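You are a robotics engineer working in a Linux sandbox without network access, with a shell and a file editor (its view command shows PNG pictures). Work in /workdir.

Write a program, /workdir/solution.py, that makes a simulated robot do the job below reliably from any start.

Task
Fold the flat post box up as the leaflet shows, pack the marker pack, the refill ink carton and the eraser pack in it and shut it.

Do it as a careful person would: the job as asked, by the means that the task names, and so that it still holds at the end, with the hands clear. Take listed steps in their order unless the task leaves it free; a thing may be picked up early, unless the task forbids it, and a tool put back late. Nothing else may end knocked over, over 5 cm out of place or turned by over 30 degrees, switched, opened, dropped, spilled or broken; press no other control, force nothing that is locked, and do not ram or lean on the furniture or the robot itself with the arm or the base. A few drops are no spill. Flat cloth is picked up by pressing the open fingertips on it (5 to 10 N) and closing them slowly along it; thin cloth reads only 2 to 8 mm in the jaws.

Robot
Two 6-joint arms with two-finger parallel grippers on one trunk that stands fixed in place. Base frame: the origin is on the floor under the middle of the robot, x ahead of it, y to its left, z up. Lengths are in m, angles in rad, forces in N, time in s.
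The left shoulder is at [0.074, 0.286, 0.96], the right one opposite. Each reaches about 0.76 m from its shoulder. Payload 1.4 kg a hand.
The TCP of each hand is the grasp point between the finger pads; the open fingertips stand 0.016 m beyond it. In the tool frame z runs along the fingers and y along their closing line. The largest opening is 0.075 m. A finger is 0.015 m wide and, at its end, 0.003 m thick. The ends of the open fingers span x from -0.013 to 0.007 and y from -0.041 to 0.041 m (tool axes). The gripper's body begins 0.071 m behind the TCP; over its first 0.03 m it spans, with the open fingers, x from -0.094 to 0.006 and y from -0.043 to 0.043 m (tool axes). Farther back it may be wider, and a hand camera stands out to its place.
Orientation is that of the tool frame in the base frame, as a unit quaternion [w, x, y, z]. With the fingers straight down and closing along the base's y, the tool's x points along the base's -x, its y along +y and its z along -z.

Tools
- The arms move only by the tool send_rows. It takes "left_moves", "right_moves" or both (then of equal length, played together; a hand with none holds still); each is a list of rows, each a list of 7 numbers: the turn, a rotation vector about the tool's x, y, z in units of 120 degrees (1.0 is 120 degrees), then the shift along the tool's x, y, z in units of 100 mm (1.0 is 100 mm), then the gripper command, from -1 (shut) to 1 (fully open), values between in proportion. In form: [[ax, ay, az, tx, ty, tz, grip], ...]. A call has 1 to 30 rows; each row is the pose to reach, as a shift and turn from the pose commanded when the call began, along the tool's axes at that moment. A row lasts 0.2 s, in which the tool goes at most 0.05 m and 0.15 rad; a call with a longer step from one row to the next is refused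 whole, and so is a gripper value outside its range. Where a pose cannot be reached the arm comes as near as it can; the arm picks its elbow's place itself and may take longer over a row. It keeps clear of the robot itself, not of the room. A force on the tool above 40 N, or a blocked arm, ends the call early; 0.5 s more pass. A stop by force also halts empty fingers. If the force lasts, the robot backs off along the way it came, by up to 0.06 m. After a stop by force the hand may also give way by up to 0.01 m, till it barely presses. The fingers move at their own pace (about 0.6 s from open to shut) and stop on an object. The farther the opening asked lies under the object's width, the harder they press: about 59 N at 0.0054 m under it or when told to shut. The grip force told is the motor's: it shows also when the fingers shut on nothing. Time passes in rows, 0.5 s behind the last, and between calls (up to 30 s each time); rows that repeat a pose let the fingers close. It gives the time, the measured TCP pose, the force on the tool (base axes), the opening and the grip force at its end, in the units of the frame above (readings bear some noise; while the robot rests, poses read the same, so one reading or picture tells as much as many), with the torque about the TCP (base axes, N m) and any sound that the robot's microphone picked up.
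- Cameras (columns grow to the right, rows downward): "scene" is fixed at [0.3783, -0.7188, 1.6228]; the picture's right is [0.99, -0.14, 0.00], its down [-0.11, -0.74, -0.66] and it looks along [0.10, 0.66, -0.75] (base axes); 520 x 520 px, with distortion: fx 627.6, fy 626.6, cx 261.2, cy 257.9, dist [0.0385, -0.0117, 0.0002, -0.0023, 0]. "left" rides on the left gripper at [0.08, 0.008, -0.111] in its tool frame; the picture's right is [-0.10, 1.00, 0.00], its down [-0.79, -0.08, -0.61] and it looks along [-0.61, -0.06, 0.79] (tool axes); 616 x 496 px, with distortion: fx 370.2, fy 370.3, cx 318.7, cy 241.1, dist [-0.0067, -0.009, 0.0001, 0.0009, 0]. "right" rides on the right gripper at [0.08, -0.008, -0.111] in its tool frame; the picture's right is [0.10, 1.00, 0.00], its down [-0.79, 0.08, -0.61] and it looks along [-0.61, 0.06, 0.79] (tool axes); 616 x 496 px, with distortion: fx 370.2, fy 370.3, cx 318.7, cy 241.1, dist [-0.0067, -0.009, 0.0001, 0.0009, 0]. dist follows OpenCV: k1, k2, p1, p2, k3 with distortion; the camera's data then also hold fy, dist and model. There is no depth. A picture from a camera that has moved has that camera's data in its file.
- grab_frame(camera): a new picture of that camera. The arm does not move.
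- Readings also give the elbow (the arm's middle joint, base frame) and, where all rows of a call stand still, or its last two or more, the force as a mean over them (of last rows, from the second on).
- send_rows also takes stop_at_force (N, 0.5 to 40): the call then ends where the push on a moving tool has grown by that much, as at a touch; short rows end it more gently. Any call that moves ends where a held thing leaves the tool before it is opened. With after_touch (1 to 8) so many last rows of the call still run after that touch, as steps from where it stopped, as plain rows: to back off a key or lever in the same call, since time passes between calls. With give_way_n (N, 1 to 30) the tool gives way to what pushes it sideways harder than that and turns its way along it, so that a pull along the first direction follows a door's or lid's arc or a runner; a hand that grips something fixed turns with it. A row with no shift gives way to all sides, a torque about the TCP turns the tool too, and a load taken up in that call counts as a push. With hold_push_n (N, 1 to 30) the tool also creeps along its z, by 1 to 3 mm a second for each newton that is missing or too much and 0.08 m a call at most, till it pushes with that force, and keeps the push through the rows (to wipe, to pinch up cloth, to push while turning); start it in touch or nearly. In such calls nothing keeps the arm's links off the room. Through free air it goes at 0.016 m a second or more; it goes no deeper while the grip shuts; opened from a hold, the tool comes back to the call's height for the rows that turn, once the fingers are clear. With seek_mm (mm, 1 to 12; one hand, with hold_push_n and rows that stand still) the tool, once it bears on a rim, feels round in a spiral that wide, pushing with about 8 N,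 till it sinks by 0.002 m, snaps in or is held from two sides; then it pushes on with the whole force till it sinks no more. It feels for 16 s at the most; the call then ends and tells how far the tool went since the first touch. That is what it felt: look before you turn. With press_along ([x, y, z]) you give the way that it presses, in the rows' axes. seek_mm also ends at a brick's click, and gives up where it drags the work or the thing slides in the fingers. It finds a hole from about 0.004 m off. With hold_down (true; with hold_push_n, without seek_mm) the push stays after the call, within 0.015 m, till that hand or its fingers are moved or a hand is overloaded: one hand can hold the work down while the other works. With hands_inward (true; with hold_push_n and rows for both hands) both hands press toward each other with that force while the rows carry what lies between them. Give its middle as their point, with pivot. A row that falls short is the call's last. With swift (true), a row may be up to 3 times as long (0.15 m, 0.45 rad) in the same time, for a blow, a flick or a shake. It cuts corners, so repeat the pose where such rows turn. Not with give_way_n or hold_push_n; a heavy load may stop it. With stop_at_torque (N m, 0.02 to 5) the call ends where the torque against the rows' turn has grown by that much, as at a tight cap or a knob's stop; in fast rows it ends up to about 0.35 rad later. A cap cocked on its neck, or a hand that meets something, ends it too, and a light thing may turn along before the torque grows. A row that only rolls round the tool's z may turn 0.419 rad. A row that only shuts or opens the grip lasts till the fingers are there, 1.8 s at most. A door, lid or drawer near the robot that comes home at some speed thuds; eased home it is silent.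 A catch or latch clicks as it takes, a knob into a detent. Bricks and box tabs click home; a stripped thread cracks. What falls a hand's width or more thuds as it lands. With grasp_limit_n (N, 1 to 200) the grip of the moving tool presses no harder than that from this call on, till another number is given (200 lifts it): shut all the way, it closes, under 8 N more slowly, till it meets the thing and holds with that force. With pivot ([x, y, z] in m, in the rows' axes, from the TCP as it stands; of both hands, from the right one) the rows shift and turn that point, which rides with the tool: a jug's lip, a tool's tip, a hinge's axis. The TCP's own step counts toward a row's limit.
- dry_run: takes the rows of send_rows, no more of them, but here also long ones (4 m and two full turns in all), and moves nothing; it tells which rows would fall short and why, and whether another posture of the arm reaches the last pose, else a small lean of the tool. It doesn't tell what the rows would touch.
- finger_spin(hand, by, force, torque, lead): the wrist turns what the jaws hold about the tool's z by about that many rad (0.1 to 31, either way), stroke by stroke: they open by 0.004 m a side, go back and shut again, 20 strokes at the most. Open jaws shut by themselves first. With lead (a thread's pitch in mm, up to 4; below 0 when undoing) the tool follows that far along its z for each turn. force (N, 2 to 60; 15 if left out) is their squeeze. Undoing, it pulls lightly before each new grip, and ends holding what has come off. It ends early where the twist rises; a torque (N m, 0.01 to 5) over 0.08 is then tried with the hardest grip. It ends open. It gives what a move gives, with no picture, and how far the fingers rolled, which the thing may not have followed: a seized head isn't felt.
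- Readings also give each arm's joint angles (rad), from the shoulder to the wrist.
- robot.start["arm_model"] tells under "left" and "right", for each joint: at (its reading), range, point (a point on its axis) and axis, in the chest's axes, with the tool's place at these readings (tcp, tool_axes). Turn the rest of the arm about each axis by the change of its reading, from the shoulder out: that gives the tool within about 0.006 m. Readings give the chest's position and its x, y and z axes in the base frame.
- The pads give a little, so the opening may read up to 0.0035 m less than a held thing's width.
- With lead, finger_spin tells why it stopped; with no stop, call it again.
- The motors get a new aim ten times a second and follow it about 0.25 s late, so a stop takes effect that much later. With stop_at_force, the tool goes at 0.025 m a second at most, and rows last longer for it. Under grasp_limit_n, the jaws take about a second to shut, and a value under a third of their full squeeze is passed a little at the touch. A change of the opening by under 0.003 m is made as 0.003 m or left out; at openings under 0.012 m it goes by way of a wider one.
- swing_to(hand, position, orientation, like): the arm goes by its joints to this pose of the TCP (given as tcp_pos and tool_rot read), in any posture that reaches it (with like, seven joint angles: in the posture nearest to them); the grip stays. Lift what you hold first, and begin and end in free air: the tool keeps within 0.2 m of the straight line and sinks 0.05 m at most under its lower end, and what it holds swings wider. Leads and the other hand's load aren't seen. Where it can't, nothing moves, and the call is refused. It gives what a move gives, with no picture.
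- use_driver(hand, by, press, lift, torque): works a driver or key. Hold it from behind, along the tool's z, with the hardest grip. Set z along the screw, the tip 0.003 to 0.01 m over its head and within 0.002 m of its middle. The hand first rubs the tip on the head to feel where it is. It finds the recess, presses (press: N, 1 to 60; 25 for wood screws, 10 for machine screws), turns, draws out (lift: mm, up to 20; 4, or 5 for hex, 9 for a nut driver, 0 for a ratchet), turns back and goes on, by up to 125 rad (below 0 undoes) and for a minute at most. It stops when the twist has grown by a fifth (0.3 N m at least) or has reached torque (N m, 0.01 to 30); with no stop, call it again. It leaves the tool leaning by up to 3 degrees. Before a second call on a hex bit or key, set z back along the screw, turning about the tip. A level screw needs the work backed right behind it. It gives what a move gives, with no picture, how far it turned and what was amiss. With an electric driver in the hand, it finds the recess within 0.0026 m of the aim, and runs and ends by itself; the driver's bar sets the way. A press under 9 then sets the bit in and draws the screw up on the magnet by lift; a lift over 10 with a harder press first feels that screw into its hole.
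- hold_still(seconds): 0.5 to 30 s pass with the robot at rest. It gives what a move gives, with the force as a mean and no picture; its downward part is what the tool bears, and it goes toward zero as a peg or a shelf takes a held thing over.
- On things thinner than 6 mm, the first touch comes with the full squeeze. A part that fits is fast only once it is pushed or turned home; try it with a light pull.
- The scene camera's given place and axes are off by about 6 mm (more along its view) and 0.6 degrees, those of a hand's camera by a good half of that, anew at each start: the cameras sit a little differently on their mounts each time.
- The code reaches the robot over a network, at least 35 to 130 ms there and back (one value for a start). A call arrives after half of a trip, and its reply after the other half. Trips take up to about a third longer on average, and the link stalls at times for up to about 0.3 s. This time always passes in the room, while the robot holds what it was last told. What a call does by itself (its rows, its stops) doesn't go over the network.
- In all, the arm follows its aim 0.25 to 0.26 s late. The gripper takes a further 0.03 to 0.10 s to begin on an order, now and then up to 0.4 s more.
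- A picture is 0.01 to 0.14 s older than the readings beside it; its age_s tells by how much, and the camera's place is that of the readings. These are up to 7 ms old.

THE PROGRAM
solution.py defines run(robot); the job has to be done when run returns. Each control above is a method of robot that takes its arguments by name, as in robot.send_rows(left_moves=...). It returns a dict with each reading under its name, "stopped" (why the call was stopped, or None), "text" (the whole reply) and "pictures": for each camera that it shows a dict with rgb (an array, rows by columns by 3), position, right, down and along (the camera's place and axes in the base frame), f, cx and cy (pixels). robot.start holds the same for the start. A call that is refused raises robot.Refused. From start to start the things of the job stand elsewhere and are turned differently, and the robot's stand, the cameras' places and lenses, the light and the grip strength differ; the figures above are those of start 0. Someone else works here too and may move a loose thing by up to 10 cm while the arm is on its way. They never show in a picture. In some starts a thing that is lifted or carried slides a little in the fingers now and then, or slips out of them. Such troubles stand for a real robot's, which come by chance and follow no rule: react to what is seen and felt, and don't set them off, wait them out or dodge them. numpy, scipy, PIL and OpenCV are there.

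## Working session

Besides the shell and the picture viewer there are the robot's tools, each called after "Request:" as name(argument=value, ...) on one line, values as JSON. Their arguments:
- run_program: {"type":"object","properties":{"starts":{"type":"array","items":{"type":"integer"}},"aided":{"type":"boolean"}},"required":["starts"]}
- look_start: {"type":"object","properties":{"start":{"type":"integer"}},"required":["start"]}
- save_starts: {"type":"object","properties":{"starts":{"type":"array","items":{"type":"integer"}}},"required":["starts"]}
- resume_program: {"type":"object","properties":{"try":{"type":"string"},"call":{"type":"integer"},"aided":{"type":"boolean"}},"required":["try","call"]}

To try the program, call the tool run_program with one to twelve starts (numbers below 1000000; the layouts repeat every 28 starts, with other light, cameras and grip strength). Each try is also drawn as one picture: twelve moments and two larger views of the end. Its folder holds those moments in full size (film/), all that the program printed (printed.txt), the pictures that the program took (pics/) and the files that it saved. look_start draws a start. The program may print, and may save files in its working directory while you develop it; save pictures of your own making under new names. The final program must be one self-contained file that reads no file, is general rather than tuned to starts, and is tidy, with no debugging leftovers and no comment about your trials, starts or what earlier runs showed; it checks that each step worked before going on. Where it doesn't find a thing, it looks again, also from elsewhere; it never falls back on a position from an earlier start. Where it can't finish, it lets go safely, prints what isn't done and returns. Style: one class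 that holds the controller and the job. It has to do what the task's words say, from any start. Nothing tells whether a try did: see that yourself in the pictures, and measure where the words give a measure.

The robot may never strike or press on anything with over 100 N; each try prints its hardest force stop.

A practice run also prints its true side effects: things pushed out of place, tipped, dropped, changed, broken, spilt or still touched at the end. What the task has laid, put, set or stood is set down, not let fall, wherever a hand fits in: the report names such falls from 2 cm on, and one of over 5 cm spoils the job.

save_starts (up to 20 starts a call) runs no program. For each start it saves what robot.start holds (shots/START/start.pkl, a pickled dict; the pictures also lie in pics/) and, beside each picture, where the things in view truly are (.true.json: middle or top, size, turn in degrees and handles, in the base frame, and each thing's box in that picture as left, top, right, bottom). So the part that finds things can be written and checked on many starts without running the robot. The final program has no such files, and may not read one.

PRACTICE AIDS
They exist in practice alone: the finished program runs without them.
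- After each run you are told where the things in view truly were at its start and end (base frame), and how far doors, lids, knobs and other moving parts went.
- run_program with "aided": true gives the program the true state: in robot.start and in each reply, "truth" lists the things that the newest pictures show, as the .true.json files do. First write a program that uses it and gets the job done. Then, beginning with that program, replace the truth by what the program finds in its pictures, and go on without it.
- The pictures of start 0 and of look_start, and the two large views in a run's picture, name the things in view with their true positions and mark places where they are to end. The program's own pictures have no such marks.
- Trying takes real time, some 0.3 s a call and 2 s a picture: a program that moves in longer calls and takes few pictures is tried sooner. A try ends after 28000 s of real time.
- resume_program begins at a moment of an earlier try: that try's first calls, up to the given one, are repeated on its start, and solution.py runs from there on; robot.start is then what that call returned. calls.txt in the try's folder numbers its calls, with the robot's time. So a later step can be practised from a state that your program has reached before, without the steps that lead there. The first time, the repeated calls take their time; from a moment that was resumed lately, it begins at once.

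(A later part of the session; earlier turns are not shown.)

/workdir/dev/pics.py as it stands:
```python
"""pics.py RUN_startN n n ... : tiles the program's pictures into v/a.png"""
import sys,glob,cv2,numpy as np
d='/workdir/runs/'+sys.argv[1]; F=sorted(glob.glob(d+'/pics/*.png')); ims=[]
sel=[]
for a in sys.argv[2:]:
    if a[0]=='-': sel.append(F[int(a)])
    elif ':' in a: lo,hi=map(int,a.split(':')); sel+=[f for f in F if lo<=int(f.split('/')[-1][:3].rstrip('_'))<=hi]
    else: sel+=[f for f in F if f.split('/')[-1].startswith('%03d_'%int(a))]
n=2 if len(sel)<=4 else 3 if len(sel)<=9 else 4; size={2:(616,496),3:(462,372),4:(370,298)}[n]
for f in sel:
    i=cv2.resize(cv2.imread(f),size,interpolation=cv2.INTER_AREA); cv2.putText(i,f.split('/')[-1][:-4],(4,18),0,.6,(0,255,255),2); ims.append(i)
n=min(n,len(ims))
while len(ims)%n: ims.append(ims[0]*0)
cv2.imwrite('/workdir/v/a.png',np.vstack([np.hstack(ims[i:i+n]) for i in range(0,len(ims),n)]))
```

View /workdir/v/a.png

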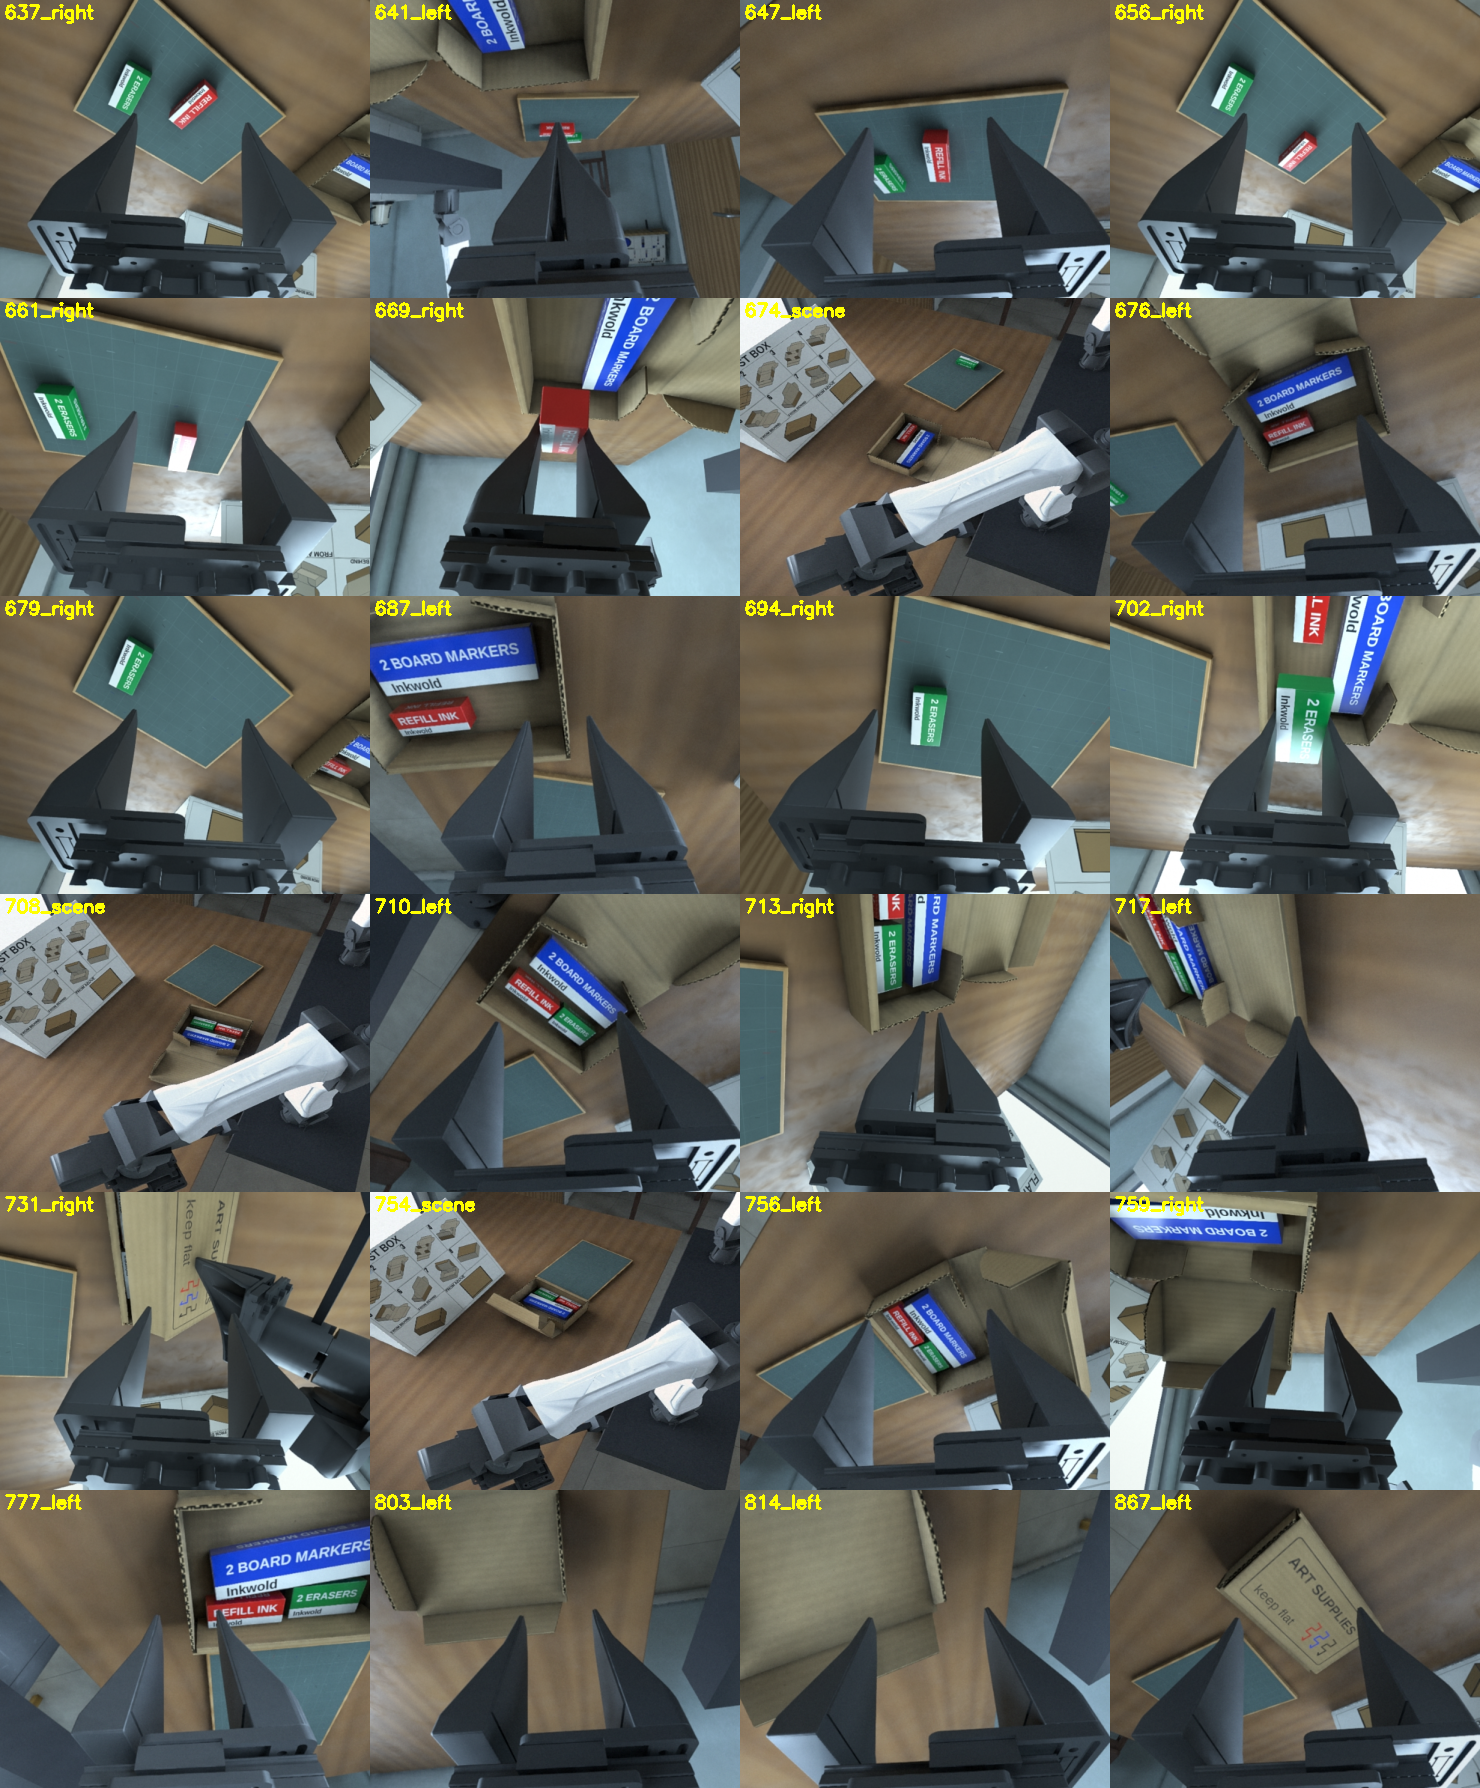

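```bash
cd /workdir; python dev/pics.py 113_start76 818 823 839 870 918 927 777 781 784; ls runs/113_start76/film
```

```text
00_0s.png
01_77s.png
02_142s.png
03_300s.png
04_630s.png
05_961s.png
06_1183s.png
07_1403s.png
08_1738s.png
09_2067s.png
10_2163s.png
11_2290s.png
```

View /workdir/v/a.png

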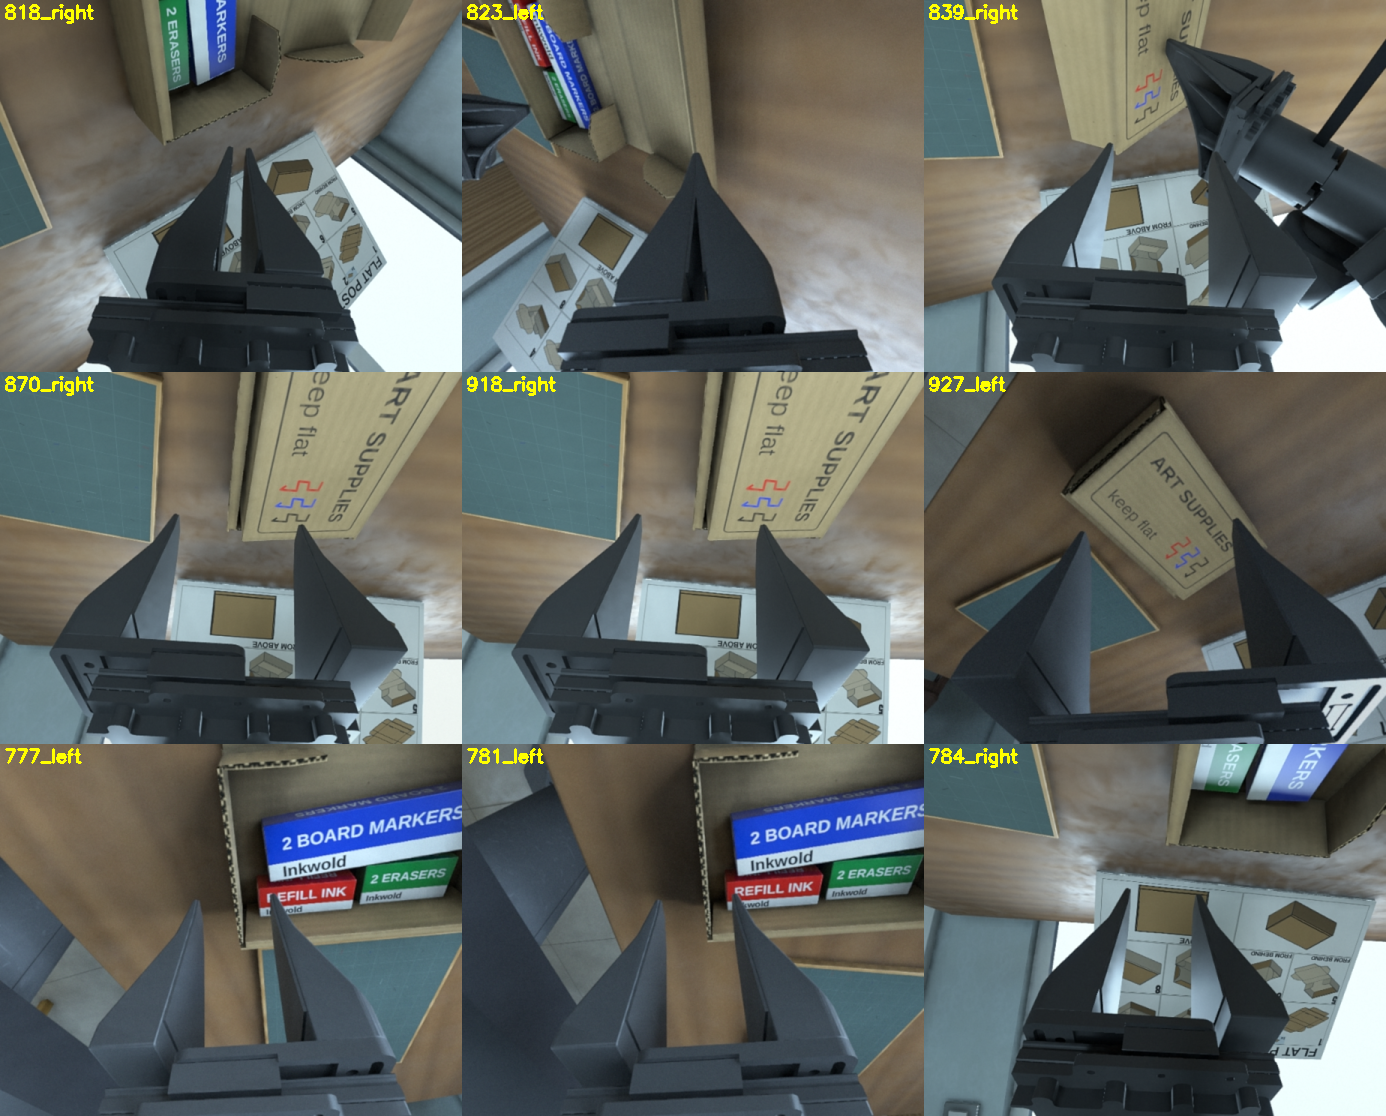

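```bash
cd /workdir; for d in $(ls -d runs/09[4-9]* runs/10[0-9]*); do [ -f $d/log.txt ] || continue; m=$(grep -c "== marker" $d/log.txt); i=$(grep -c "== refill" $d/log.txt); e=$(grep -c "== eraser" $d/log.txt); s=$(grep -c "== shut" $d/log.txt); l=$(grep -c "left the tool" $d/log.txt); [ $((m+i+e)) -gt 0 ] && echo -n "${d#runs/}:$m$i$e s$s l$l | "; done; echo; for d in runs/110* runs/113*; do echo -n "${d#runs/} $(wc -l < $d/calls.txt) | "; done
```

```text
095_start0:111 s1 l1 | 095_start21:111 s1 l0 | 095_start3:111 s4 l0 | 095_start5:111 s1 l0 | 096_start24:119 s0 l0 | 096_start6:121 s1 l0 | 096_start9:111 s1 l0 | 097_start10:111 s2 l1 | 097_start11:111 s1 l0 | 097_start12:111 s2 l0 | 098_start12:111 s1 l1 | 098_start13:111 s2 l0 | 098_start15:111 s6 l1 | 098_start16:111 s3 l5 | 098_start24:217 s1 l0 | 099_start14:111 s1 l1 | 099_start16:111 s1 l0 | 099_start17:111 s3 l0 | 099_start18:111 s6 l1 | 099_start19:111 s4 l0 | 099_start20:111 s1 l1 | 104_start19:121 s3 l0 | 104_start23:111 s1 l0 | 104_start25:111 s1 l0 | 104_start26:111 s1 l2 | 104_start27:111 s1 l0 | 105_start28:111 s5 l0 | 105_start29:111 s5 l0 | 105_start30:111 s1 l1 | 105_start31:111 s1 l0 | 105_start33:111 s2 l1 | 105_start34:111 s5 l0 | 105_start50:111 s1 l1 | 106_start35:111 s1 l0 | 106_start36:142 s1 l1 | 106_start37:111 s1 l0 | 106_start38:111 s2 l1 | 106_start39:221 s1 l2 | 106_start40:112 s1 l0 | 106_start41:111 s1 l1 | 106_start60:111 s1 l0 | 107_start42:111 s1 l4 | 107_start43:211 s1 l1 | 107_start44:111 s1 l1 | 107_start45:111 s6 l4 | 107_start46:111 s1 l0 | 107_start47:111 s1 l0 | 107_start48:111 s1 l1 | 107_start49:211 s1 l1 | 109_start52:111 s2 l0 | 109_start53:111 s1 l0 | 109_start54:111 s1 l3 | 109_start55:111 s6 l0 | 109_start56:111 s4 l3 | 109_start57:112 s1 l1 | 109_start58:121 s1 l1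 | 109_start59:111 s1 l1 | 109_start61:211 s2 l2 | 109_start62:111 s1 l0 | 109_start78:111 s1 l1 | 
110_start63 529 | 110_start64 544 | 110_start65 489 | 110_start66 710 | 110_start67 508 | 110_start68 495 | 110_start69 367 | 110_start70 605 | 110_start71 584 | 110_start72 467 | 110_start79 515 | 110_start84 475 | 113_start73 526 | 113_start74 564 | 113_start75 619 | 113_start76 870 | 113_start77 209 | 113_start80 591 | 113_start81 538 | 113_start82 557 | 113_start83 541 | 113_start85 522 | 113_start86 559 | 113_start87 517 | 
```

```bash
cd /workdir; md5sum solution.py bak/clean3.py; wc -l solution.py src/*.py; cat src/d_fold.py
```

```text
f4490af9b32632e2d7b4f1cec6cdbe63  solution.py
f4490af9b32632e2d7b4f1cec6cdbe63  bak/clean3.py
  2109 solution.py
   354 src/a_geometry.py
    75 src/a_hunt.py
   350 src/a_paths.py
   280 src/b_control.py
   346 src/c_vision.py
   297 src/c_zplan.py
   131 src/d_fold.py
   265 src/e_pack.py
  4207 total

    # ------------------------------------------------------------ folding

    def flat_ways(self, name):
        """Ways to raise a side, the front or the back. An edge that lies on the table is prised up first."""
        ways, last = [], LAST.get(name, name)
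        for along in {"front": (-20, 20), "back": (-40, 0, 40)}.get(name, (-30, 0, 30)):
            hinge, axis, out, length = hinge_line(name, along)
            flat = apply(self.panel(last), hinge + out * length)[2] < (11 if name in LAST else 18)
            depths = {"front": (50, 70, 90), "back": (45, 65)}.get(name, (125, 150))
            holds = press_holds([hinge + axis * a - out * depth for a in (-20, 0, 20) for depth in depths], 22)
            holds += press_holds([hinge + axis * a - out * depths[0] for a in (-45, 45)], 22, 7)
            holds = holds * (not self.packed) + SIDE_GRIPS * (name in LAST) + FRONT_GRIPS * bool(self.packed)
            for heading, pitch in product(bearing(axis) + [0, 180], (8, 24, 40)):
                R, strokes = stance(heading, pitch), prising(name, along, stance(heading)) if flat else {}
                if name not in LAST:
                    strokes.update(list(bending(name, along, R, 50 if flat else self.angle(name)).items())[int(flat):])
                elif not flat:
                    strokes = (lifting if name == "back" else erecting)(along, R, *self.chain(last))
                elif pitch != 24:
                    continue
                ways += [way_of(name, hand, strokes, abs(pitch - 20) / 100 + abs(along) / 200, holds) for hand in SIDE]
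        return ways

    def fold_side(self, way):
        ears = [name for name in HINGES if PANELS[name][0] == way.name]
        self.fold(way, [*ears, way.name], (-33, -33, 88), (0, 0, 40))

    def fold_end(self, way):
        hinges = [hinge for hinge in HINGES if carries(hinge, LAST[way.name])]
        if "prise" in way.strokes:
            way.strokes["release"] = [shifted(way.strokes["prise"][-1], height * UP) for height in (0, 50)]
            self.fold(way, hinges, (10, 10, 5), (35, 25, 5))
        else:
            self.fold(way, hinges, (45, 15, 8) if way.name == "front" else (*np.maximum(self.chain("lid") / 2, 9), 50), self.chain(hinges[-1]) + 10)

    def ear_ways(self, name):
        which, end, _ = name.split()
        holds = press_holds(list(product((85, 150, 205) if end == "front" else (-85, -145), (-60, 0, 60))), 10)
        return [way_of(name, hand, swinging(which, end, stance(heading, pitch)), pitch / 50, FRONT_GRIPS if self.clicks >= 2 else holds)
                for hand in SIDE for heading in (0, 180) for pitch in (0, 15)]

    def fold_ear(self, way):
        self.fold(way, [PANELS[way.name][0], way.name], (90, 87), (90, 35), (90, -30))

    def roll_ways(self, name):
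        now, ways = (self.angle("front"), self.angle("top") + self.angle("inner")), []
        for hand, side in product(SIDE, (-1, 1)):
            presses = [way_of("top", OTHER[hand], pressing(-60 * side, rot(V, -inward) @ rot(U, lean * side) @ stance(heading)),
                              abs(inward - 8) / 3 + lean / 8)
                       for heading, inward, lean in product(range(0, 360, 45), (0, 12, 25), (0, 20, 40)) if not (lean and heading % 90)]
            ways += [way_of(name, hand, rolling(22 * side, stance(heading, pitch), tilt, *now), pitch / 200 + (22 - tilt) / 25,
                            ROLL_GRIPS, presses) for heading, pitch, tilt in product((90, -90), (0, 20, 40), (22, 0))]
        return ways

    def roll(self, way):
        """One hand doubles the front wall over the ears and keeps it so; the other presses its tabs home."""
        hand, squeeze = way.hand, way.strokes["squeeze"]
        self.clicks = 0
        over = self.bend(hand, way.strokes["bend"], 45)
        self.extra[hand] *= 0
        self.tell("over", hand, cam=hand)
        over = over and self.bend(hand, way.strokes["roll"], 25, VERTICAL) and self.fingertips(hand)[2] < 48
        self.extra[hand] *= 0
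        self.tell("roll", hand, cam=hand)
        for lower in (0, 5, 8):
            if over and self.opening(hand) > 12 and self.fingertips(hand)[0] > -70:
                self.work(hand, [(pose(p=-lower * UP) @ T, effort) for T, effort in squeeze], 8)
                self.tell("squeeze", hand, cam=hand)
        if (np.abs(self.fingertips(hand)[::2] - (-58, 16)) < (18, 15)).all() and 5.5 < self.opening(hand) < 14:
            self.let_go()
            for shift in (-3, -8, 2, -12, 6):
                if self.clicks < 2 and 5 < self.opening(hand) < 14:
                    self.press_tabs(way, shift)
        self.retreat(hand, 75)
        self.settle(hand)
        if self.clicks >= 2:
            self.expect_folds(0.4, top=(83, 1), inner=(97, 1), **dict.fromkeys(LOCKED, 90))
            self.expect_place()
            self.look(hand)
        else:
            outcomes = (52, 40, 55), (52, 10, 15), (89, 80, 98)
            self.refind(*(dict(zip(("front", "top", "inner"), angles)) for angles in outcomes))

    def press_tabs(self, way, shift):
        """The inner half of the wall can sink into its slots whenever the jaws that hold it ease off."""
        hand, presser = way.hand, OTHER[way.hand]
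        # The jaws have the wall in their middle, and so tell where it is.
        self.expect_place(4, self.state[PLACE] + self.box[:3, 0] * (self.fingertips(hand)[0] + 58))
        self.expect_folds(4, top=72, inner=108, **dict.fromkeys(LOCKED, 89))
        strokes = self.sequel(way, self.box)[0].strokes
        if not self.approach(presser, strokes, 35, blind=True):
            return
        frame = self.box @ pose(p=shift * U)
        self.move({presser: strokes["land"]}, 6, frame)
        self.tell("land", presser, cam=hand)
        for waypoint in strokes["press"]:
            if self.clicks < 2 and self.fingertips(presser)[2] > 36 and self.move({presser: [waypoint]}, 6, frame):
                self.set_jaws(hand, 13)
                self.tell("seat", presser, hand, cam=hand)
                if self.clicks < 2:
                    self.set_jaws(hand, 0)
        self.move({presser: [shifted((self.tool(presser), self.effort[presser]), height * UP) for height in (3, 55)]})
        self.settle(presser)

    def fold_walls(self):
        self.repeat([which + " side" for which in SIDE], self.flat_ways, self.fold_side, self.beyond(80))
        self.repeat([name for name in NAMES if "ear" in name], self.ear_ways, self.fold_ear, self.beyond(76))
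        self.repeat(["front"], self.flat_ways, self.fold_end, self.beyond(35))
        self.repeat(["inner"], self.roll_ways, self.roll, lambda *_: self.clicks >= 2)

    def wing_ways(self, name):
        holds = BASE_PRESSES * (not self.packed) + FRONT_GRIPS
        return [way_of(name, hand, pulling(name, 5, stance(flip, pitch), *self.chain(name)), pitch / 100, holds)
                for hand, flip, pitch in product(SIDE, (0, 180), (5, 22, 38))]

    def fold_wing(self, way):
        self.fold(way, ["back", "lid", way.name], (8, 12, (94, 2)), (8, 12, (50, 9)))

    def fold_lid(self, slack=0):
        """A lid that has been pressed down once is laid back, so that it resists the tucking again."""
        self.repeat(["back"], self.flat_ways, self.fold_end,
                    lambda _, more: self.angle("flap") > 42 - slack - more and self.angle("lid") < 46 + more)
        self.repeat(WINGS, self.wing_ways, self.fold_wing, self.beyond(84 - slack))

    def check_ears(self):
        """A back ear that has been nudged outward would jam the back wall."""
        ears = [which + " back ear" for which in SIDE]
        self.refind(*({ear: (angle, 8) for ear, angle in zip(ears, angles)} for angles in product((88, 60), repeat=2)))
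        with suppress(RuntimeError):
            self.repeat(ears, self.ear_ways, self.fold_ear, self.beyond(82))
```

```bash
cd /workdir; cat /tmp/r77.py; echo ------; cat /tmp/r77b.py; echo ------; cat src/a_paths.py
```

```text
exec(open('/tmp/t_flip.py').read().split("if __name__")[0])
b,pics=load(*runs[77]); print(b.find_blank(pics),b.state[PLACE]); b.map_table(pics[:3],pics); print(b.tray)
print({h:b.state[ERRORS[h]].round(1) for h in SIDE})
b.expect_folds(3,**{'left side':90,'right side':89,'left front ear':78,'right front ear':85,'left back ear':91,'right back ear':88})
b.expect_place(12,(424,204,23))
ims=[]
for n,o,g in ((222,36,{}),(229,36,{}),(233,44,dict(front=2,top=5,inner=0)),(241,44,dict(front=10,top=10,inner=5))):
    c=raw(b,n,o); b.expect_place(12); m=b.look(c,g); print(n,round(m,2),b.state[PLACE].round(1),b.state[FOLDS].round(0)); ims.append(overlay(b,b.picture))
print({h:b.state[ERRORS[h]].round(1) for h in SIDE})
g=np.dstack([np.clip(b.ground[...,i]*2,0,255) for i in range(3)]).astype('u1'); g[stamp([p[3] for p in PANELS.values()],b.state[PLACE])>0]//=2
ims.append(g[::-1,::-1].copy()); tile(ims,3,(462,372))
pickle.dump({k:v for k,v in b.__dict__.items() if k not in('robot','log')},open('/tmp/b77.pkl','wb'))
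ways=b.flat_ways('front'); print(len(ways),list(ways[0].strokes))
b.carry=lambda *a:None
t=time.time()
try: print(b.relocate(ways,()))
except RuntimeError as e: print(e)
print(time.time()-t)
------
exec(open('/workdir/dev/lib.py').read())
b=BoxPacker.__new__(BoxPacker); b.__dict__.update(pickle.load(open('/tmp/b77.pkl','rb'))); b.log=print
def parts(b,way,box):
    keys,forces,opening=way.keys; hand=way.hand; poses=box@keys; forces=forces@box[:3,:3].T
    errors=b.state[ERRORS[hand]]; poses,offsets=pose(p=(*-errors[6:8],0))@poses,np.radians(errors[:6])
    margin,balls=arm_balls(hand,poses,opening,offsets); lm,lb=arm_balls(hand,led(hand,poses,forces,offsets),opening)
    bb=balls+(*errors[6:8],0,0); tips=bb[...,[0,len(FINGER_BALLS)],:]
    g=np.where(tips[...,2]<TABLE+20,b.room(tips)[0],99).min(-1)
    return {k:v.round().astype(int) for k,v in dict(j=300*np.minimum(margin,lm)-10,body=.45*np.minimum(off_body(balls),off_body(lb)),gr=g,cl=b.clearance(bb)).items()}
if __name__=='__main__':
  for ang in ((2,7,5),(10,10,5)):
    b.expect_folds(1,**dict(zip(('front','top','inner'),ang)))
    ways=b.flat_ways('front'); print(ang)
    for w in ways:
        P=parts(b,w,b.box)
        if min(v.min() for v in P.values())>-40: print(w.hand,round(w.cost,2),w.keys[0][1][:3,2].round(2),{k:(int(v.min()),int(v.argmin())) for k,v in P.items()},len(P['j']))
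------

# ---------------------------------------------------------------- strokes of the hands
# Each function gives named lists of waypoints in the box frame for tool axes R.

# One way to do a step; holds are the ways in which the other hand may keep the blank still meanwhile,
# and sequels those in which it may finish the step while the first hand stays where its strokes end.
Way = namedtuple("Way", "name hand strokes keys cost holds sequels")
# A hold that is only a makeshift counts as having little room.
Hold = namedtuple("Hold", "point R force opening shut room", defaults=(0, 0, 50))
HOVER = 55.0
LAST = {"front": "inner", "back": "flap"}  # the panels that end these two chains
PRISE = 9.0  # the push that lifts a flat edge
DWELL = 15  # rows for which a crease is kept bent, so that it springs back less
COUNTER = 0.3  # share of a push that the holding hand leans against
PACE = dict(rock=5, prise=5, enter=4, hold=9, bend=8, roll=8, stand=8, press=4, release=16)  # mm a row
AJAR = 85, 55, 57  # back wall, lid and flap when the tucking begins
# What the same hinges may show after a try at shutting, some with a spread of their own.
DOWN = ((88, 3), (96, 6), (84, 3)), ((87, 3), (76, 8), (80, 8))
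SPRUNG = ((50, 3), (54, 4), 20), *(((49, 2), (lid, 4), (55, 6)) for lid in (42, 30, 18)), (20, 40, (55, 6))
GRIP_HEIGHT, GRIP_FORCE = 6.0, 14.0  # of the fingertips on the goods
# Where each of the goods goes down into the box, and where it comes to rest.
SLOTS = dict(zip(GOODS, (((14, 0), (25, 0)), ((-21, 39), (-23, 39)), ((-22, -48), (-23, -36)))))
PRESSING = [stance(heading, pitch, lean) for heading in range(0, 360, 30)
            for pitch, lean in ((0, 0), (30, 0), (0, 30), (0, -30), (25, 30), (25, -30), (40, 0))]


def press_holds(points, force, room=50):
    return [Hold((*point[:2], CARD), R, force, room=room) for point in points for R in PRESSING]


def grip_holds(points, force, heading=0):
    """Grips on a wall with the fingers clear of the back ears."""
    holds = [Hold(point, stance(heading + flip, pitch), force, 36) for point in points for flip in (0, 180) for pitch in (-12, 0, 20, 40)]
    outline = np.linspace(FINGER[[1, 2]], FINGER[[0, 4]], 8).reshape(-1, 3) - TIP * UP
    return [hold for hold in holds if all(u < 50 or z > 51 for u, _, z in outline @ hold.R.T + hold.point)]


FRONT_GRIPS = grip_holds([(-58, v, 28) for v in (-55, 0, 55)], 8, 90)
SIDE_GRIPS = grip_holds([(u, 92 * s, 25) for u in (-15, 15) for s in SIDE.values()], 18)
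RIM_PRESSES = [Hold((-55.5, v, 53), rot(V, -42) @ stance(heading, pitch), 15, 8, 8)  # clear of the closing lid
               for v in (-40, 0, 40) for heading in (90, -90) for pitch in (0, 15, 30)]
BASE_PRESSES = [hold for hold in press_holds([(20, v) for v in (-30, 0, 30)], 21)  # clear of the upright lid
                if ((BODY_BALLS[:, :3] - TIP * UP) @ hold.R[0] + BODY_BALLS[:, 3]).max() < 50]


def clear_of_roll(hold):
    """Whether a holding hand stays out of the sweep of the front wall's inner half."""
    balls = np.vstack([FINGER_BALLS, BODY_BALLS])
    u, v, z = ((balls[:, :3] - TIP * UP) @ hold.R.T + hold.point).T
    return (np.maximum(np.abs(v) - 89, np.hypot(u + 58, z - 50) - 48) > balls[:, 3]).all()


# A side that is held upright stops the front wall; one that leans out lets it pass.
ROLL_GRIPS = list(filter(clear_of_roll, grip_holds([(u, 92 * s, 25) for u in (15, 23) for s in SIDE.values()], 16)))


def key_poses(strokes):
    """A few of the poses that the strokes pass through, with the forces and the openings there."""
    path = sum(strokes.values(), [])
    keys = [shifted(path[0], UP * HOVER)]
    for T, effort in path:
        if all(np.abs(T - key)[:3].max(0) @ [40, 40, 40, 1] + 3 * np.abs(effort - other)[1:4].max() > 22 for key, other in keys):
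            keys.append((T, effort))
    poses, efforts = map(np.array, zip(*keys))
    return poses, efforts[:, 1:4], efforts[:, 0]


def hinge_line(name, along):
    """A point on the hinge of a flat panel, the hinge's axis, the way out and how far the edge is."""
    _, point, axis, _ = PANELS[name]
    out, outline = np.cross(UP, axis), PANELS[LAST.get(name, name)][3]
    return point + along * np.abs(axis), axis, out, dot(outline - point[:2], out[:2]).max()


def holding(hold):
    """Takes a standing wall between the fingers, or sets their tips on the card, and presses down."""
    def at(height, opening, force=0):
        return aim(hold.R, hold.point + height * UP, opening, -UP * force, lead=lowest(hold.R))

    wide, shut = hold.opening, hold.shut
    return {"hold": [at(3, wide), at(3, shut)] + [at(0, shut)] * (3 if wide > shut else 1) + [at(0, shut, hold.force)],
            "release": [at(0, shut), at(2, wide), at(4, wide), at(6, wide), shifted(at(6, wide), -60 * hold.R[:, 2])]}


def swinging(which, end, R):
    """Sweeps an ear between the fingers, pinches it and turns it round its corner, nearly up to its side."""
    away, inward = (-U if end == "front" else U), -SIDE[which] * V

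    def turned(angle, opening, height=31, far=46, aside=0):
        Q = rot(np.cross(away, inward), angle)
        return aim(Q @ R, 58.3 * away - 91.5 * inward + Q @ (away * far - inward * aside) + height * UP, opening, lead=lowest(R))

    return {"grip": [turned(26, OPEN, far=11, aside=6), turned(26, 44, far=32), turned(26, 16), turned(26, 0), turned(26, 0)],
            "swing": [turned(angle, 0) for angle in np.linspace(26, 163, 12)] + [turned(163, 0)] * (DWELL if end == "back" else 1),
            "release": [turned(angle, 0) for angle in np.linspace(163, 90, 5)]
            + [turned(90, 24), turned(90, 24), turned(90, 24, 75)]}


def folded(name, **angles):
    """Pose of a panel when the hinges have these angles."""
    return panel_poses([angles.get(hinge, 0) for hinge in HINGES])[NAMES.index(name)]


def with_finger(R, side, point, opening, force=(0, 0, 0)):
    """A waypoint with the tip of the finger that lies toward that side at the point."""
    across = R[:, 1] * np.sign(R[:, 1] @ side)
    return aim(R, point - across * opening / 2, opening, force, np.asarray(point), lowest(R))


def prising(name, along, R):
    """A finger's heel slides along the table against the edge of a flat panel. As the finger rocks
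    onto its toe it takes the edge up; then it swivels under it and rises till the crease gives."""
    hinge, axis, out, length = hinge_line(name, along)

    def at(inside, height, push, down, pitch=0, swivel=8, lean=11):
        Q = rot(UP, swivel * np.sign(np.cross(R[:, 0], out)[2])) @ rot(axis, -lean) @ R @ rot(V, -pitch)
        heel = hinge * [1, 1, 0] + out * (length - inside) + UP * (height + max(0, (HEEL - TOE) * Q[2, 0]))
        return aim(Q, heel - 22 * Q[:, 1] * np.sign(Q[:, 1] @ out), 44, -push * out - down * UP, heel, HEEL)

    rises = [at(3 + 0.7 * height ** 2 / length, height, np.interp(height, (15, 35, 100), (20, 13, 6)),
                np.interp(height, (0, 15), (6, -130 / length)), 26, -10, 24) for height in length * np.array([0, 0.15, 0.4, 0.7])]
    return {"push": [at(-7, 5, 0, 0), at(-7, 0, 0, 3), at(0, 0, 9, 4), at(0, 0, 20, 7)],
            "rock": [at(0, 0, 20, 7), at(0, 0, 20, 6.5, 26)], "prise": rises}


def bending(name, along, R, now):
    """A finger's pad lifts the edge of a side, gets behind it and bends it so far over that it
    springs back to upright."""
    hinge, axis, out, length = hinge_line(name, along)

    def at(angle, force=(0, 0, 0), drop=0.0, outside=0.0):
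        point = hinge + rot(axis, angle) @ (out * length - UP * CARD / 2) - drop * rot(axis, max(angle, 80)) @ out
        return with_finger(rot(axis, -np.interp(angle, (20, 90), (22, 0))) @ R, out, point + out * outside,
                           np.interp(angle, (30, 90), (44, 34)), force)

    def behind(angle, force=5.0):
        way = rot(axis, angle) @ (UP - out * np.interp(angle, (30, 90), (1.2, 0.15)))
        return at(angle, way * force, np.interp(angle, (95, 130), (15, 12)))

    return {"enter": [at(now, drop=-5, outside=14), at(now, drop=15, outside=14), at(now, drop=15)],
            "bend": [behind(angle) for angle in (32, 50, 70, 90, 110, 128, 145, 158) if angle > now + 4],
            "dwell": [behind(158)] * DWELL,
            "release": [behind(133, 2.5), behind(108, 1), at(78, drop=10, outside=4), shifted(at(78, outside=4), 40 * UP)]}


def rolling(along, R, tilt, front, now):
    """The back of one finger pushes the upper half of the front wall over, then straight down, as a wall
    that is pushed in swings the ears into its way. The other finger backs the wall, the sooner the more
    the hand is tilted, and the jaws squeeze both halves together."""
    def behind(front, over, opening, force=0, ahead=0, tilt=tilt):
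        point = apply(chained("inner", front, 0.6 * over, 0.4 * over), (-144 if force else -140, along, 0))
        return with_finger(rot(V, -tilt) @ R, U, point + ahead * U, opening, rot(V, min(front + 0.85 * over, 180)) @ UP * force)

    def backing(u, z, opening, force):
        return with_finger(rot(V, -33) @ R, -U, (u, along, z), opening, force * U)

    if now > 75:
        bend = [backing(-112, 26, OPEN, 0), backing(-85, 30, OPEN, 2), backing(-63, 37, OPEN, 7), backing(-63, 37, 38, 7)]
        roll = [behind(90, 118, 37, 9)]
    else:
        bend = [behind(front, now, 14, 0, -50, 0), behind(front, now, 14, 0, -8, 0), behind(70, now + 8, 30, tilt=0)]
        bend += [behind(90, over, 60, 7, ahead, tilt * min(over / 68, 1)) for over, ahead in ((20, 5), (45, 3), (68, -1), (90, -3))
                 if now + 10 <= over <= max(now + 35, 68)]
        roll = [behind(90, 95, 64 - tilt, 9, -2), behind(90, 118, 48 - tilt / 2, 9)]
    return {"bend": bend, "roll": roll + [behind(90, 135, 31, 9, tilt=tilt / 2)],
            "squeeze": [aim(R, np.array([u, along, 16]), opening, -force * UP, lead=lowest(R))
                        for u, opening, force in ((-50, 28, 7), (-54, 18, 5), (-58, 0, 2), (-58, 0, 2), (-58, 0, 2))]}


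def pinched(name, along, R, first, second, angle, force=(0, 0, 0), opening=0):
    """A waypoint with the last panel of a chain between the fingers."""
    hinge, _, out, _ = hinge_line(name, along)
    T = chained(name, first, second, angle)
    tilt = Rotation.align_vectors([T[:3, 2]], [-out])[0].as_matrix()
    return aim(tilt @ R, apply(T, hinge + 24 * out), opening, force, lead=lowest(R))


def pinching(name, along, R, first, second, now):
    """Brings one finger under the last panel of a chain, and pinches it."""
    hinge, _, out, length = hinge_line(name, along)
    slope = now + (first + second) * ("wing" not in name)
    angle = now - slope + np.interp(slope, (0, 70, 125), (42, 70, 125))
    shut = [pinched(name, along, R, first, second, angle, opening=opening) for opening in (14, 0, 0)]

    def under(far):
        u, v, z = apply(chained(name, first, second, now), hinge + far * out - 13 * UP)
        return with_finger(shut[0][0][:3, :3], out, (u, v, max(z, 0)), 44, -3 * UP * (z < 0))

    return [under(length + 20), under(length - 6)] + shut


def withdrawing(rest):
    return [rest] + [shifted(rest, -far * rest[0][:3, 2], 36) for far in (0, 4, 60)]


def erecting(along, R, *now):
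    """Pulls the front wall upright by its inner half."""
    def held(front, over, force=0):
        return pinched("inner", along, R, front, over / 2, over / 2, rot(V, front) @ (UP - 0.6 * U) * force)

    return {"grip": pinching("inner", along, R, *now), "bend": [held(25, 30, 5), held(60, 15, 5), held(88, 6, 6)],
            "release": withdrawing(held(50, 25))}


def lifting(along, R, *now):
    """Pulls the lid up taut by its flap, which bends the crease of the back wall, then turns the flap in.
    A lid that stands up already is laid back straight away, and a flap that is too far in is turned out first."""
    def held(back, lid, flap, pull=0, press=0):
        return pinched("flap", along, R, back, lid, flap, rot(-V, back + lid) @ U * pull - press * UP)

    if sum(now[:2]) > 75:
        path = [held(35, 30, 50 * (now[2] < 66)), held(20, 20, 70, press=2), held(8, 8, 96, press=3)]
        rest = held(20, 20, 58)
    else:
        path = [held(18, 30, 0, 2), held(22, 50, 0, 5), held(58, 17, 0, 8), held(58, 17, 0, 8), held(40, 20, 0), held(10, 12, 60, press=3)]
        rest = held(5, 7, 60)
    return {"grip": pinching("flap", along, R, *now), "turn": path + [held(0, 0, 112, press=5)] * 2, "release": withdrawing(rest)}


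def pulling(name, along, R, back, lid, now):
    """Pinches a wing of the raised lid and turns it up while it lays the lid down. Then
    one fingertip stands on the lid, and the other closes on the panel and presses it nearly flat."""
    hinge, axis, out, _ = hinge_line(name, along)

    def standing(angle, force, height=0, lever=32):
        span, rise = 58 - lever * np.cos(np.radians(183 - angle)), 32 * np.sin(np.radians(183 - angle)) - 2.2
        return with_finger(rot(axis, np.degrees(np.arctan2(rise, span))) @ R, -out, hinge - 58 * out + UP * (CARD / 2 + height),
                           np.hypot(span, rise), -force * UP - 3.5 * out * (height < 10))

    return {"grip": pinching(name, along, R, back, lid, now),
            "pull": [pinched(name, along, R, back * share, lid * share, max(angle, now), -force * UP)
                     for share, angle, force in ((0.7, 65, 3), (0.35, 85, 5), (0, 112, 5))],
            "bend": [standing(75, 1, 7)],
            "stand": [standing(75, 5), standing(75, 20)],
            "press": [standing(angle, 20) for angle in (100, 120, 135, 150, 170)] + [standing(178, 20, lever=40)] * 3,
            "release": [standing(140, 14), standing(80, 4), standing(80, 0, 65)]}


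def shutting(along, R, back, lid):
    """The shut fingers lift the lid by its front corner, then push low on it, so that the back wall
    stands up before the lid comes down. Later one stands on the table and the other is a fence for the box."""
    def at(back, lid, far, force=0.0, drag=0.3, shift=(0, 0, 0)):
        Q, (u, v, z) = rot(V, 36) @ R, apply(folded("lid", back=back, lid=lid), (109.6 + far, along, 0)) + shift
        return aim(Q, np.array([u, v, max(z, 2)]), 0, rot(-V, back + lid) @ (UP + U * drag) * force, lead=lowest(Q))

    def behind(u, z, opening=OPEN, force=0, tilt=18):
        return with_finger(rot(V, tilt) @ R, U, (u, along, z), opening, -force * (UP + 0.2 * U))

    if back + lid < 65:
        strokes = {"enter": [at(back, lid, 113, shift=(40, 0, 10)), at(back, lid, 113, shift=(26, 0, -16)),
                             at(back, lid, 113, 1, -0.5, (-4, 0, -16))],
                   "raise": [at(max(back, 35), max(lid, 25), 85, 2), at(65, max(lid, 22), 38, 3)]}
    else:
        strokes = {"enter": [at(back, lid, 30, shift=(45, 0, 20)), at(back, lid, 22, shift=(14, 0, 0))],
                   "raise": [at(80, lid, 22, 4)]}
    return {**strokes, "bend": [at(90, max(lid, 28), 36, 6), at(90, max(lid, 45), 38, 7)],
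            "slide": [at(90, max(lid, 50), 46, 5), at(86, max(lid, 59), 60, 3, -0.3)],
            "leave": [behind(55, 100, 0, tilt=36), behind(166, 48)],
            "fence": [behind(166, 12), behind(138, 7), behind(138, 0), behind(138, 0, force=18)]}


def tucking(along, R):
    """The front fingertip turns the flap in till it lies against its pad, and takes it down behind the
    front wall, while the rear one keeps the lid from rising. The pad leaves outward, as it would pull
    the flap up again, and the rear finger takes the lid down and presses it home."""
    def front(point, tilt, inward=0.0, down=0.0, opening=55):
        return with_finger(rot(V, -tilt) @ R, -U, point + along * V, opening, np.array([inward, 0, -down]))

    def rear(z, down=0.0):
        return with_finger(R, U, (-28, along, z), 66, -down * UP)

    return {"touch": [front(flap_spot(*AJAR) + 16 * UP, 18), front(flap_spot(*AJAR) + (1, 0, -4), 18, 0.5, 1.5)],
            "catch": [front(flap_spot(85, 61, 66), 18, 0.5, 3)],
            "bend": [front((-56, 0, 86), 9, 3, 4), front((-47, 0, 81), 1, 5, 5), front((-39, 0, 77), -1, 5.5, 5),
                     front((-41, 0, 66), 6, 5.5, 5), front((-44, 0, 51), 15, 5, 6)],
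            "hop": [front((-48, 0, 56), 7, 2, 5, 58), front((-62, 0, 59), -1, 0, 5, 70),
                    front((-74, 0, 58), -4, 0, 6, 74), front((-80, 0, 66), 0, opening=74), rear(72)],
            "press": [rear(50, 5), rear(50, 9)], "release": [rear(z) for z in (52, 58, 120)]}


def pressing(along, R):
    """The fingertips lie across the top of the doubled front wall and press on it, harder and harder."""
    def at(height, force=0):
        return aim(R, np.array([-56.5, along, 52 + height]), 5, force * (0.15 * U - UP), lead=lowest(R))

    return {"land": [at(12), at(0, 4)], "press": [at(0, force) for force in (12, 16, 21)]}


def chained(name, first, second, angle):
    """Pose of a panel that hangs on two others, for the angles of the three hinges."""
    parent = PANELS[name][0]
    return folded(name, **{PANELS[parent][0]: first, parent: second, name: angle})


def way_of(name, hand, strokes, cost=0.0, holds=(), sequels=()):
    return Way(name, hand, strokes, key_poses(strokes), cost, holds, sequels)


def picking(name, R, play):
    """Takes one of the goods across its width, in its own frame."""
    def at(z, opening):
        return aim(R, (GRIP_HEIGHT + z + abs(R[2, 1]) * wide / 2.5) * UP, opening)

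    wide, pitch = GOODS[name][1] + play, -np.degrees(R[2, 0])
    lookout = np.array([np.sign(R[0, 0]) * (25 + 2.4 * pitch), -90 * R[1, 2], 80])
    return {"view": [aim(R @ rot(V, min(pitch, 28)), lookout, OPEN)],
            "reach": [at(66, OPEN), at(52, wide), at(0, wide)], "grip": [at(0, 0)] * 3 + [at(25, 0)],
            "lift": [at(55, 0), shifted(at(95, 0), R[:, 2] * (-100, -100, 0))]}


def drawing(name, distance):
    """Draws one of the goods nearer with the fingertips on its top; the frame's x points away from the arm."""
    def at(x, z, force=0):
        return aim(R, np.array([x, 0, GOODS[name][2] + z]), 8, -force * (UP + 0.4 * U), lead=TOE)

    R = stance(0, np.interp(distance, (640, 700), (40, 53)))
    return [at(-8, 45), at(-8, 0), at(-8, 0, 8), at(-65, 0, 8), at(-65, 0), at(-65, 60)]


def placing(name, R):
    """Lowers one of the goods well clear of the walls, shifts it past the others to its place and sets it down."""
    def at(place, z, opening=0, force=0):
        return aim(R, np.array([*place, CARD + GRIP_HEIGHT + z]), opening, -force * UP)

    (entry, rest), loose = SLOTS[name], GOODS[name][1] + 7
    middle = np.multiply(entry, (1, 0.5))
    return {"lower": [at(middle, 55), at(middle, 33), at(entry, 31), at(entry, 13), at(rest, 11), at(rest, 0, 0, 2)],
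            "release": [at(rest, 0, loose)] * 3 + [at(rest, 22, loose), at(entry, 60, loose), at((0, 0), 95, OPEN)]}


def firmness(hand, points):
    """A stretched arm presses less firmly; this counts like room."""
    return np.interp(np.linalg.norm(from_base(hand, points), axis=-1), (590, 625, 640, 740), (50, 16, 8, 0))


def thrust(hand, points, forces):
    """An arm can't push hard straight away from its shoulder and keep its fingertips down; this counts like room."""
    outward = dot(np.asarray(forces)[..., :2], unit(from_base(hand, points)))
    return np.interp(outward, (11, 15, 17, 20), (50, 16, 8, 4))


def flap_spot(back, lid, flap):
    """The place on the flap's outside by which it is tucked in."""
    return apply(chained("flap", back, lid, flap), (251, 0, 0))


def lid_guess(back, lid, flap):
    return {"back": back, "lid": lid, "flap": flap, **dict.fromkeys(WINGS, (92, 3))}
```

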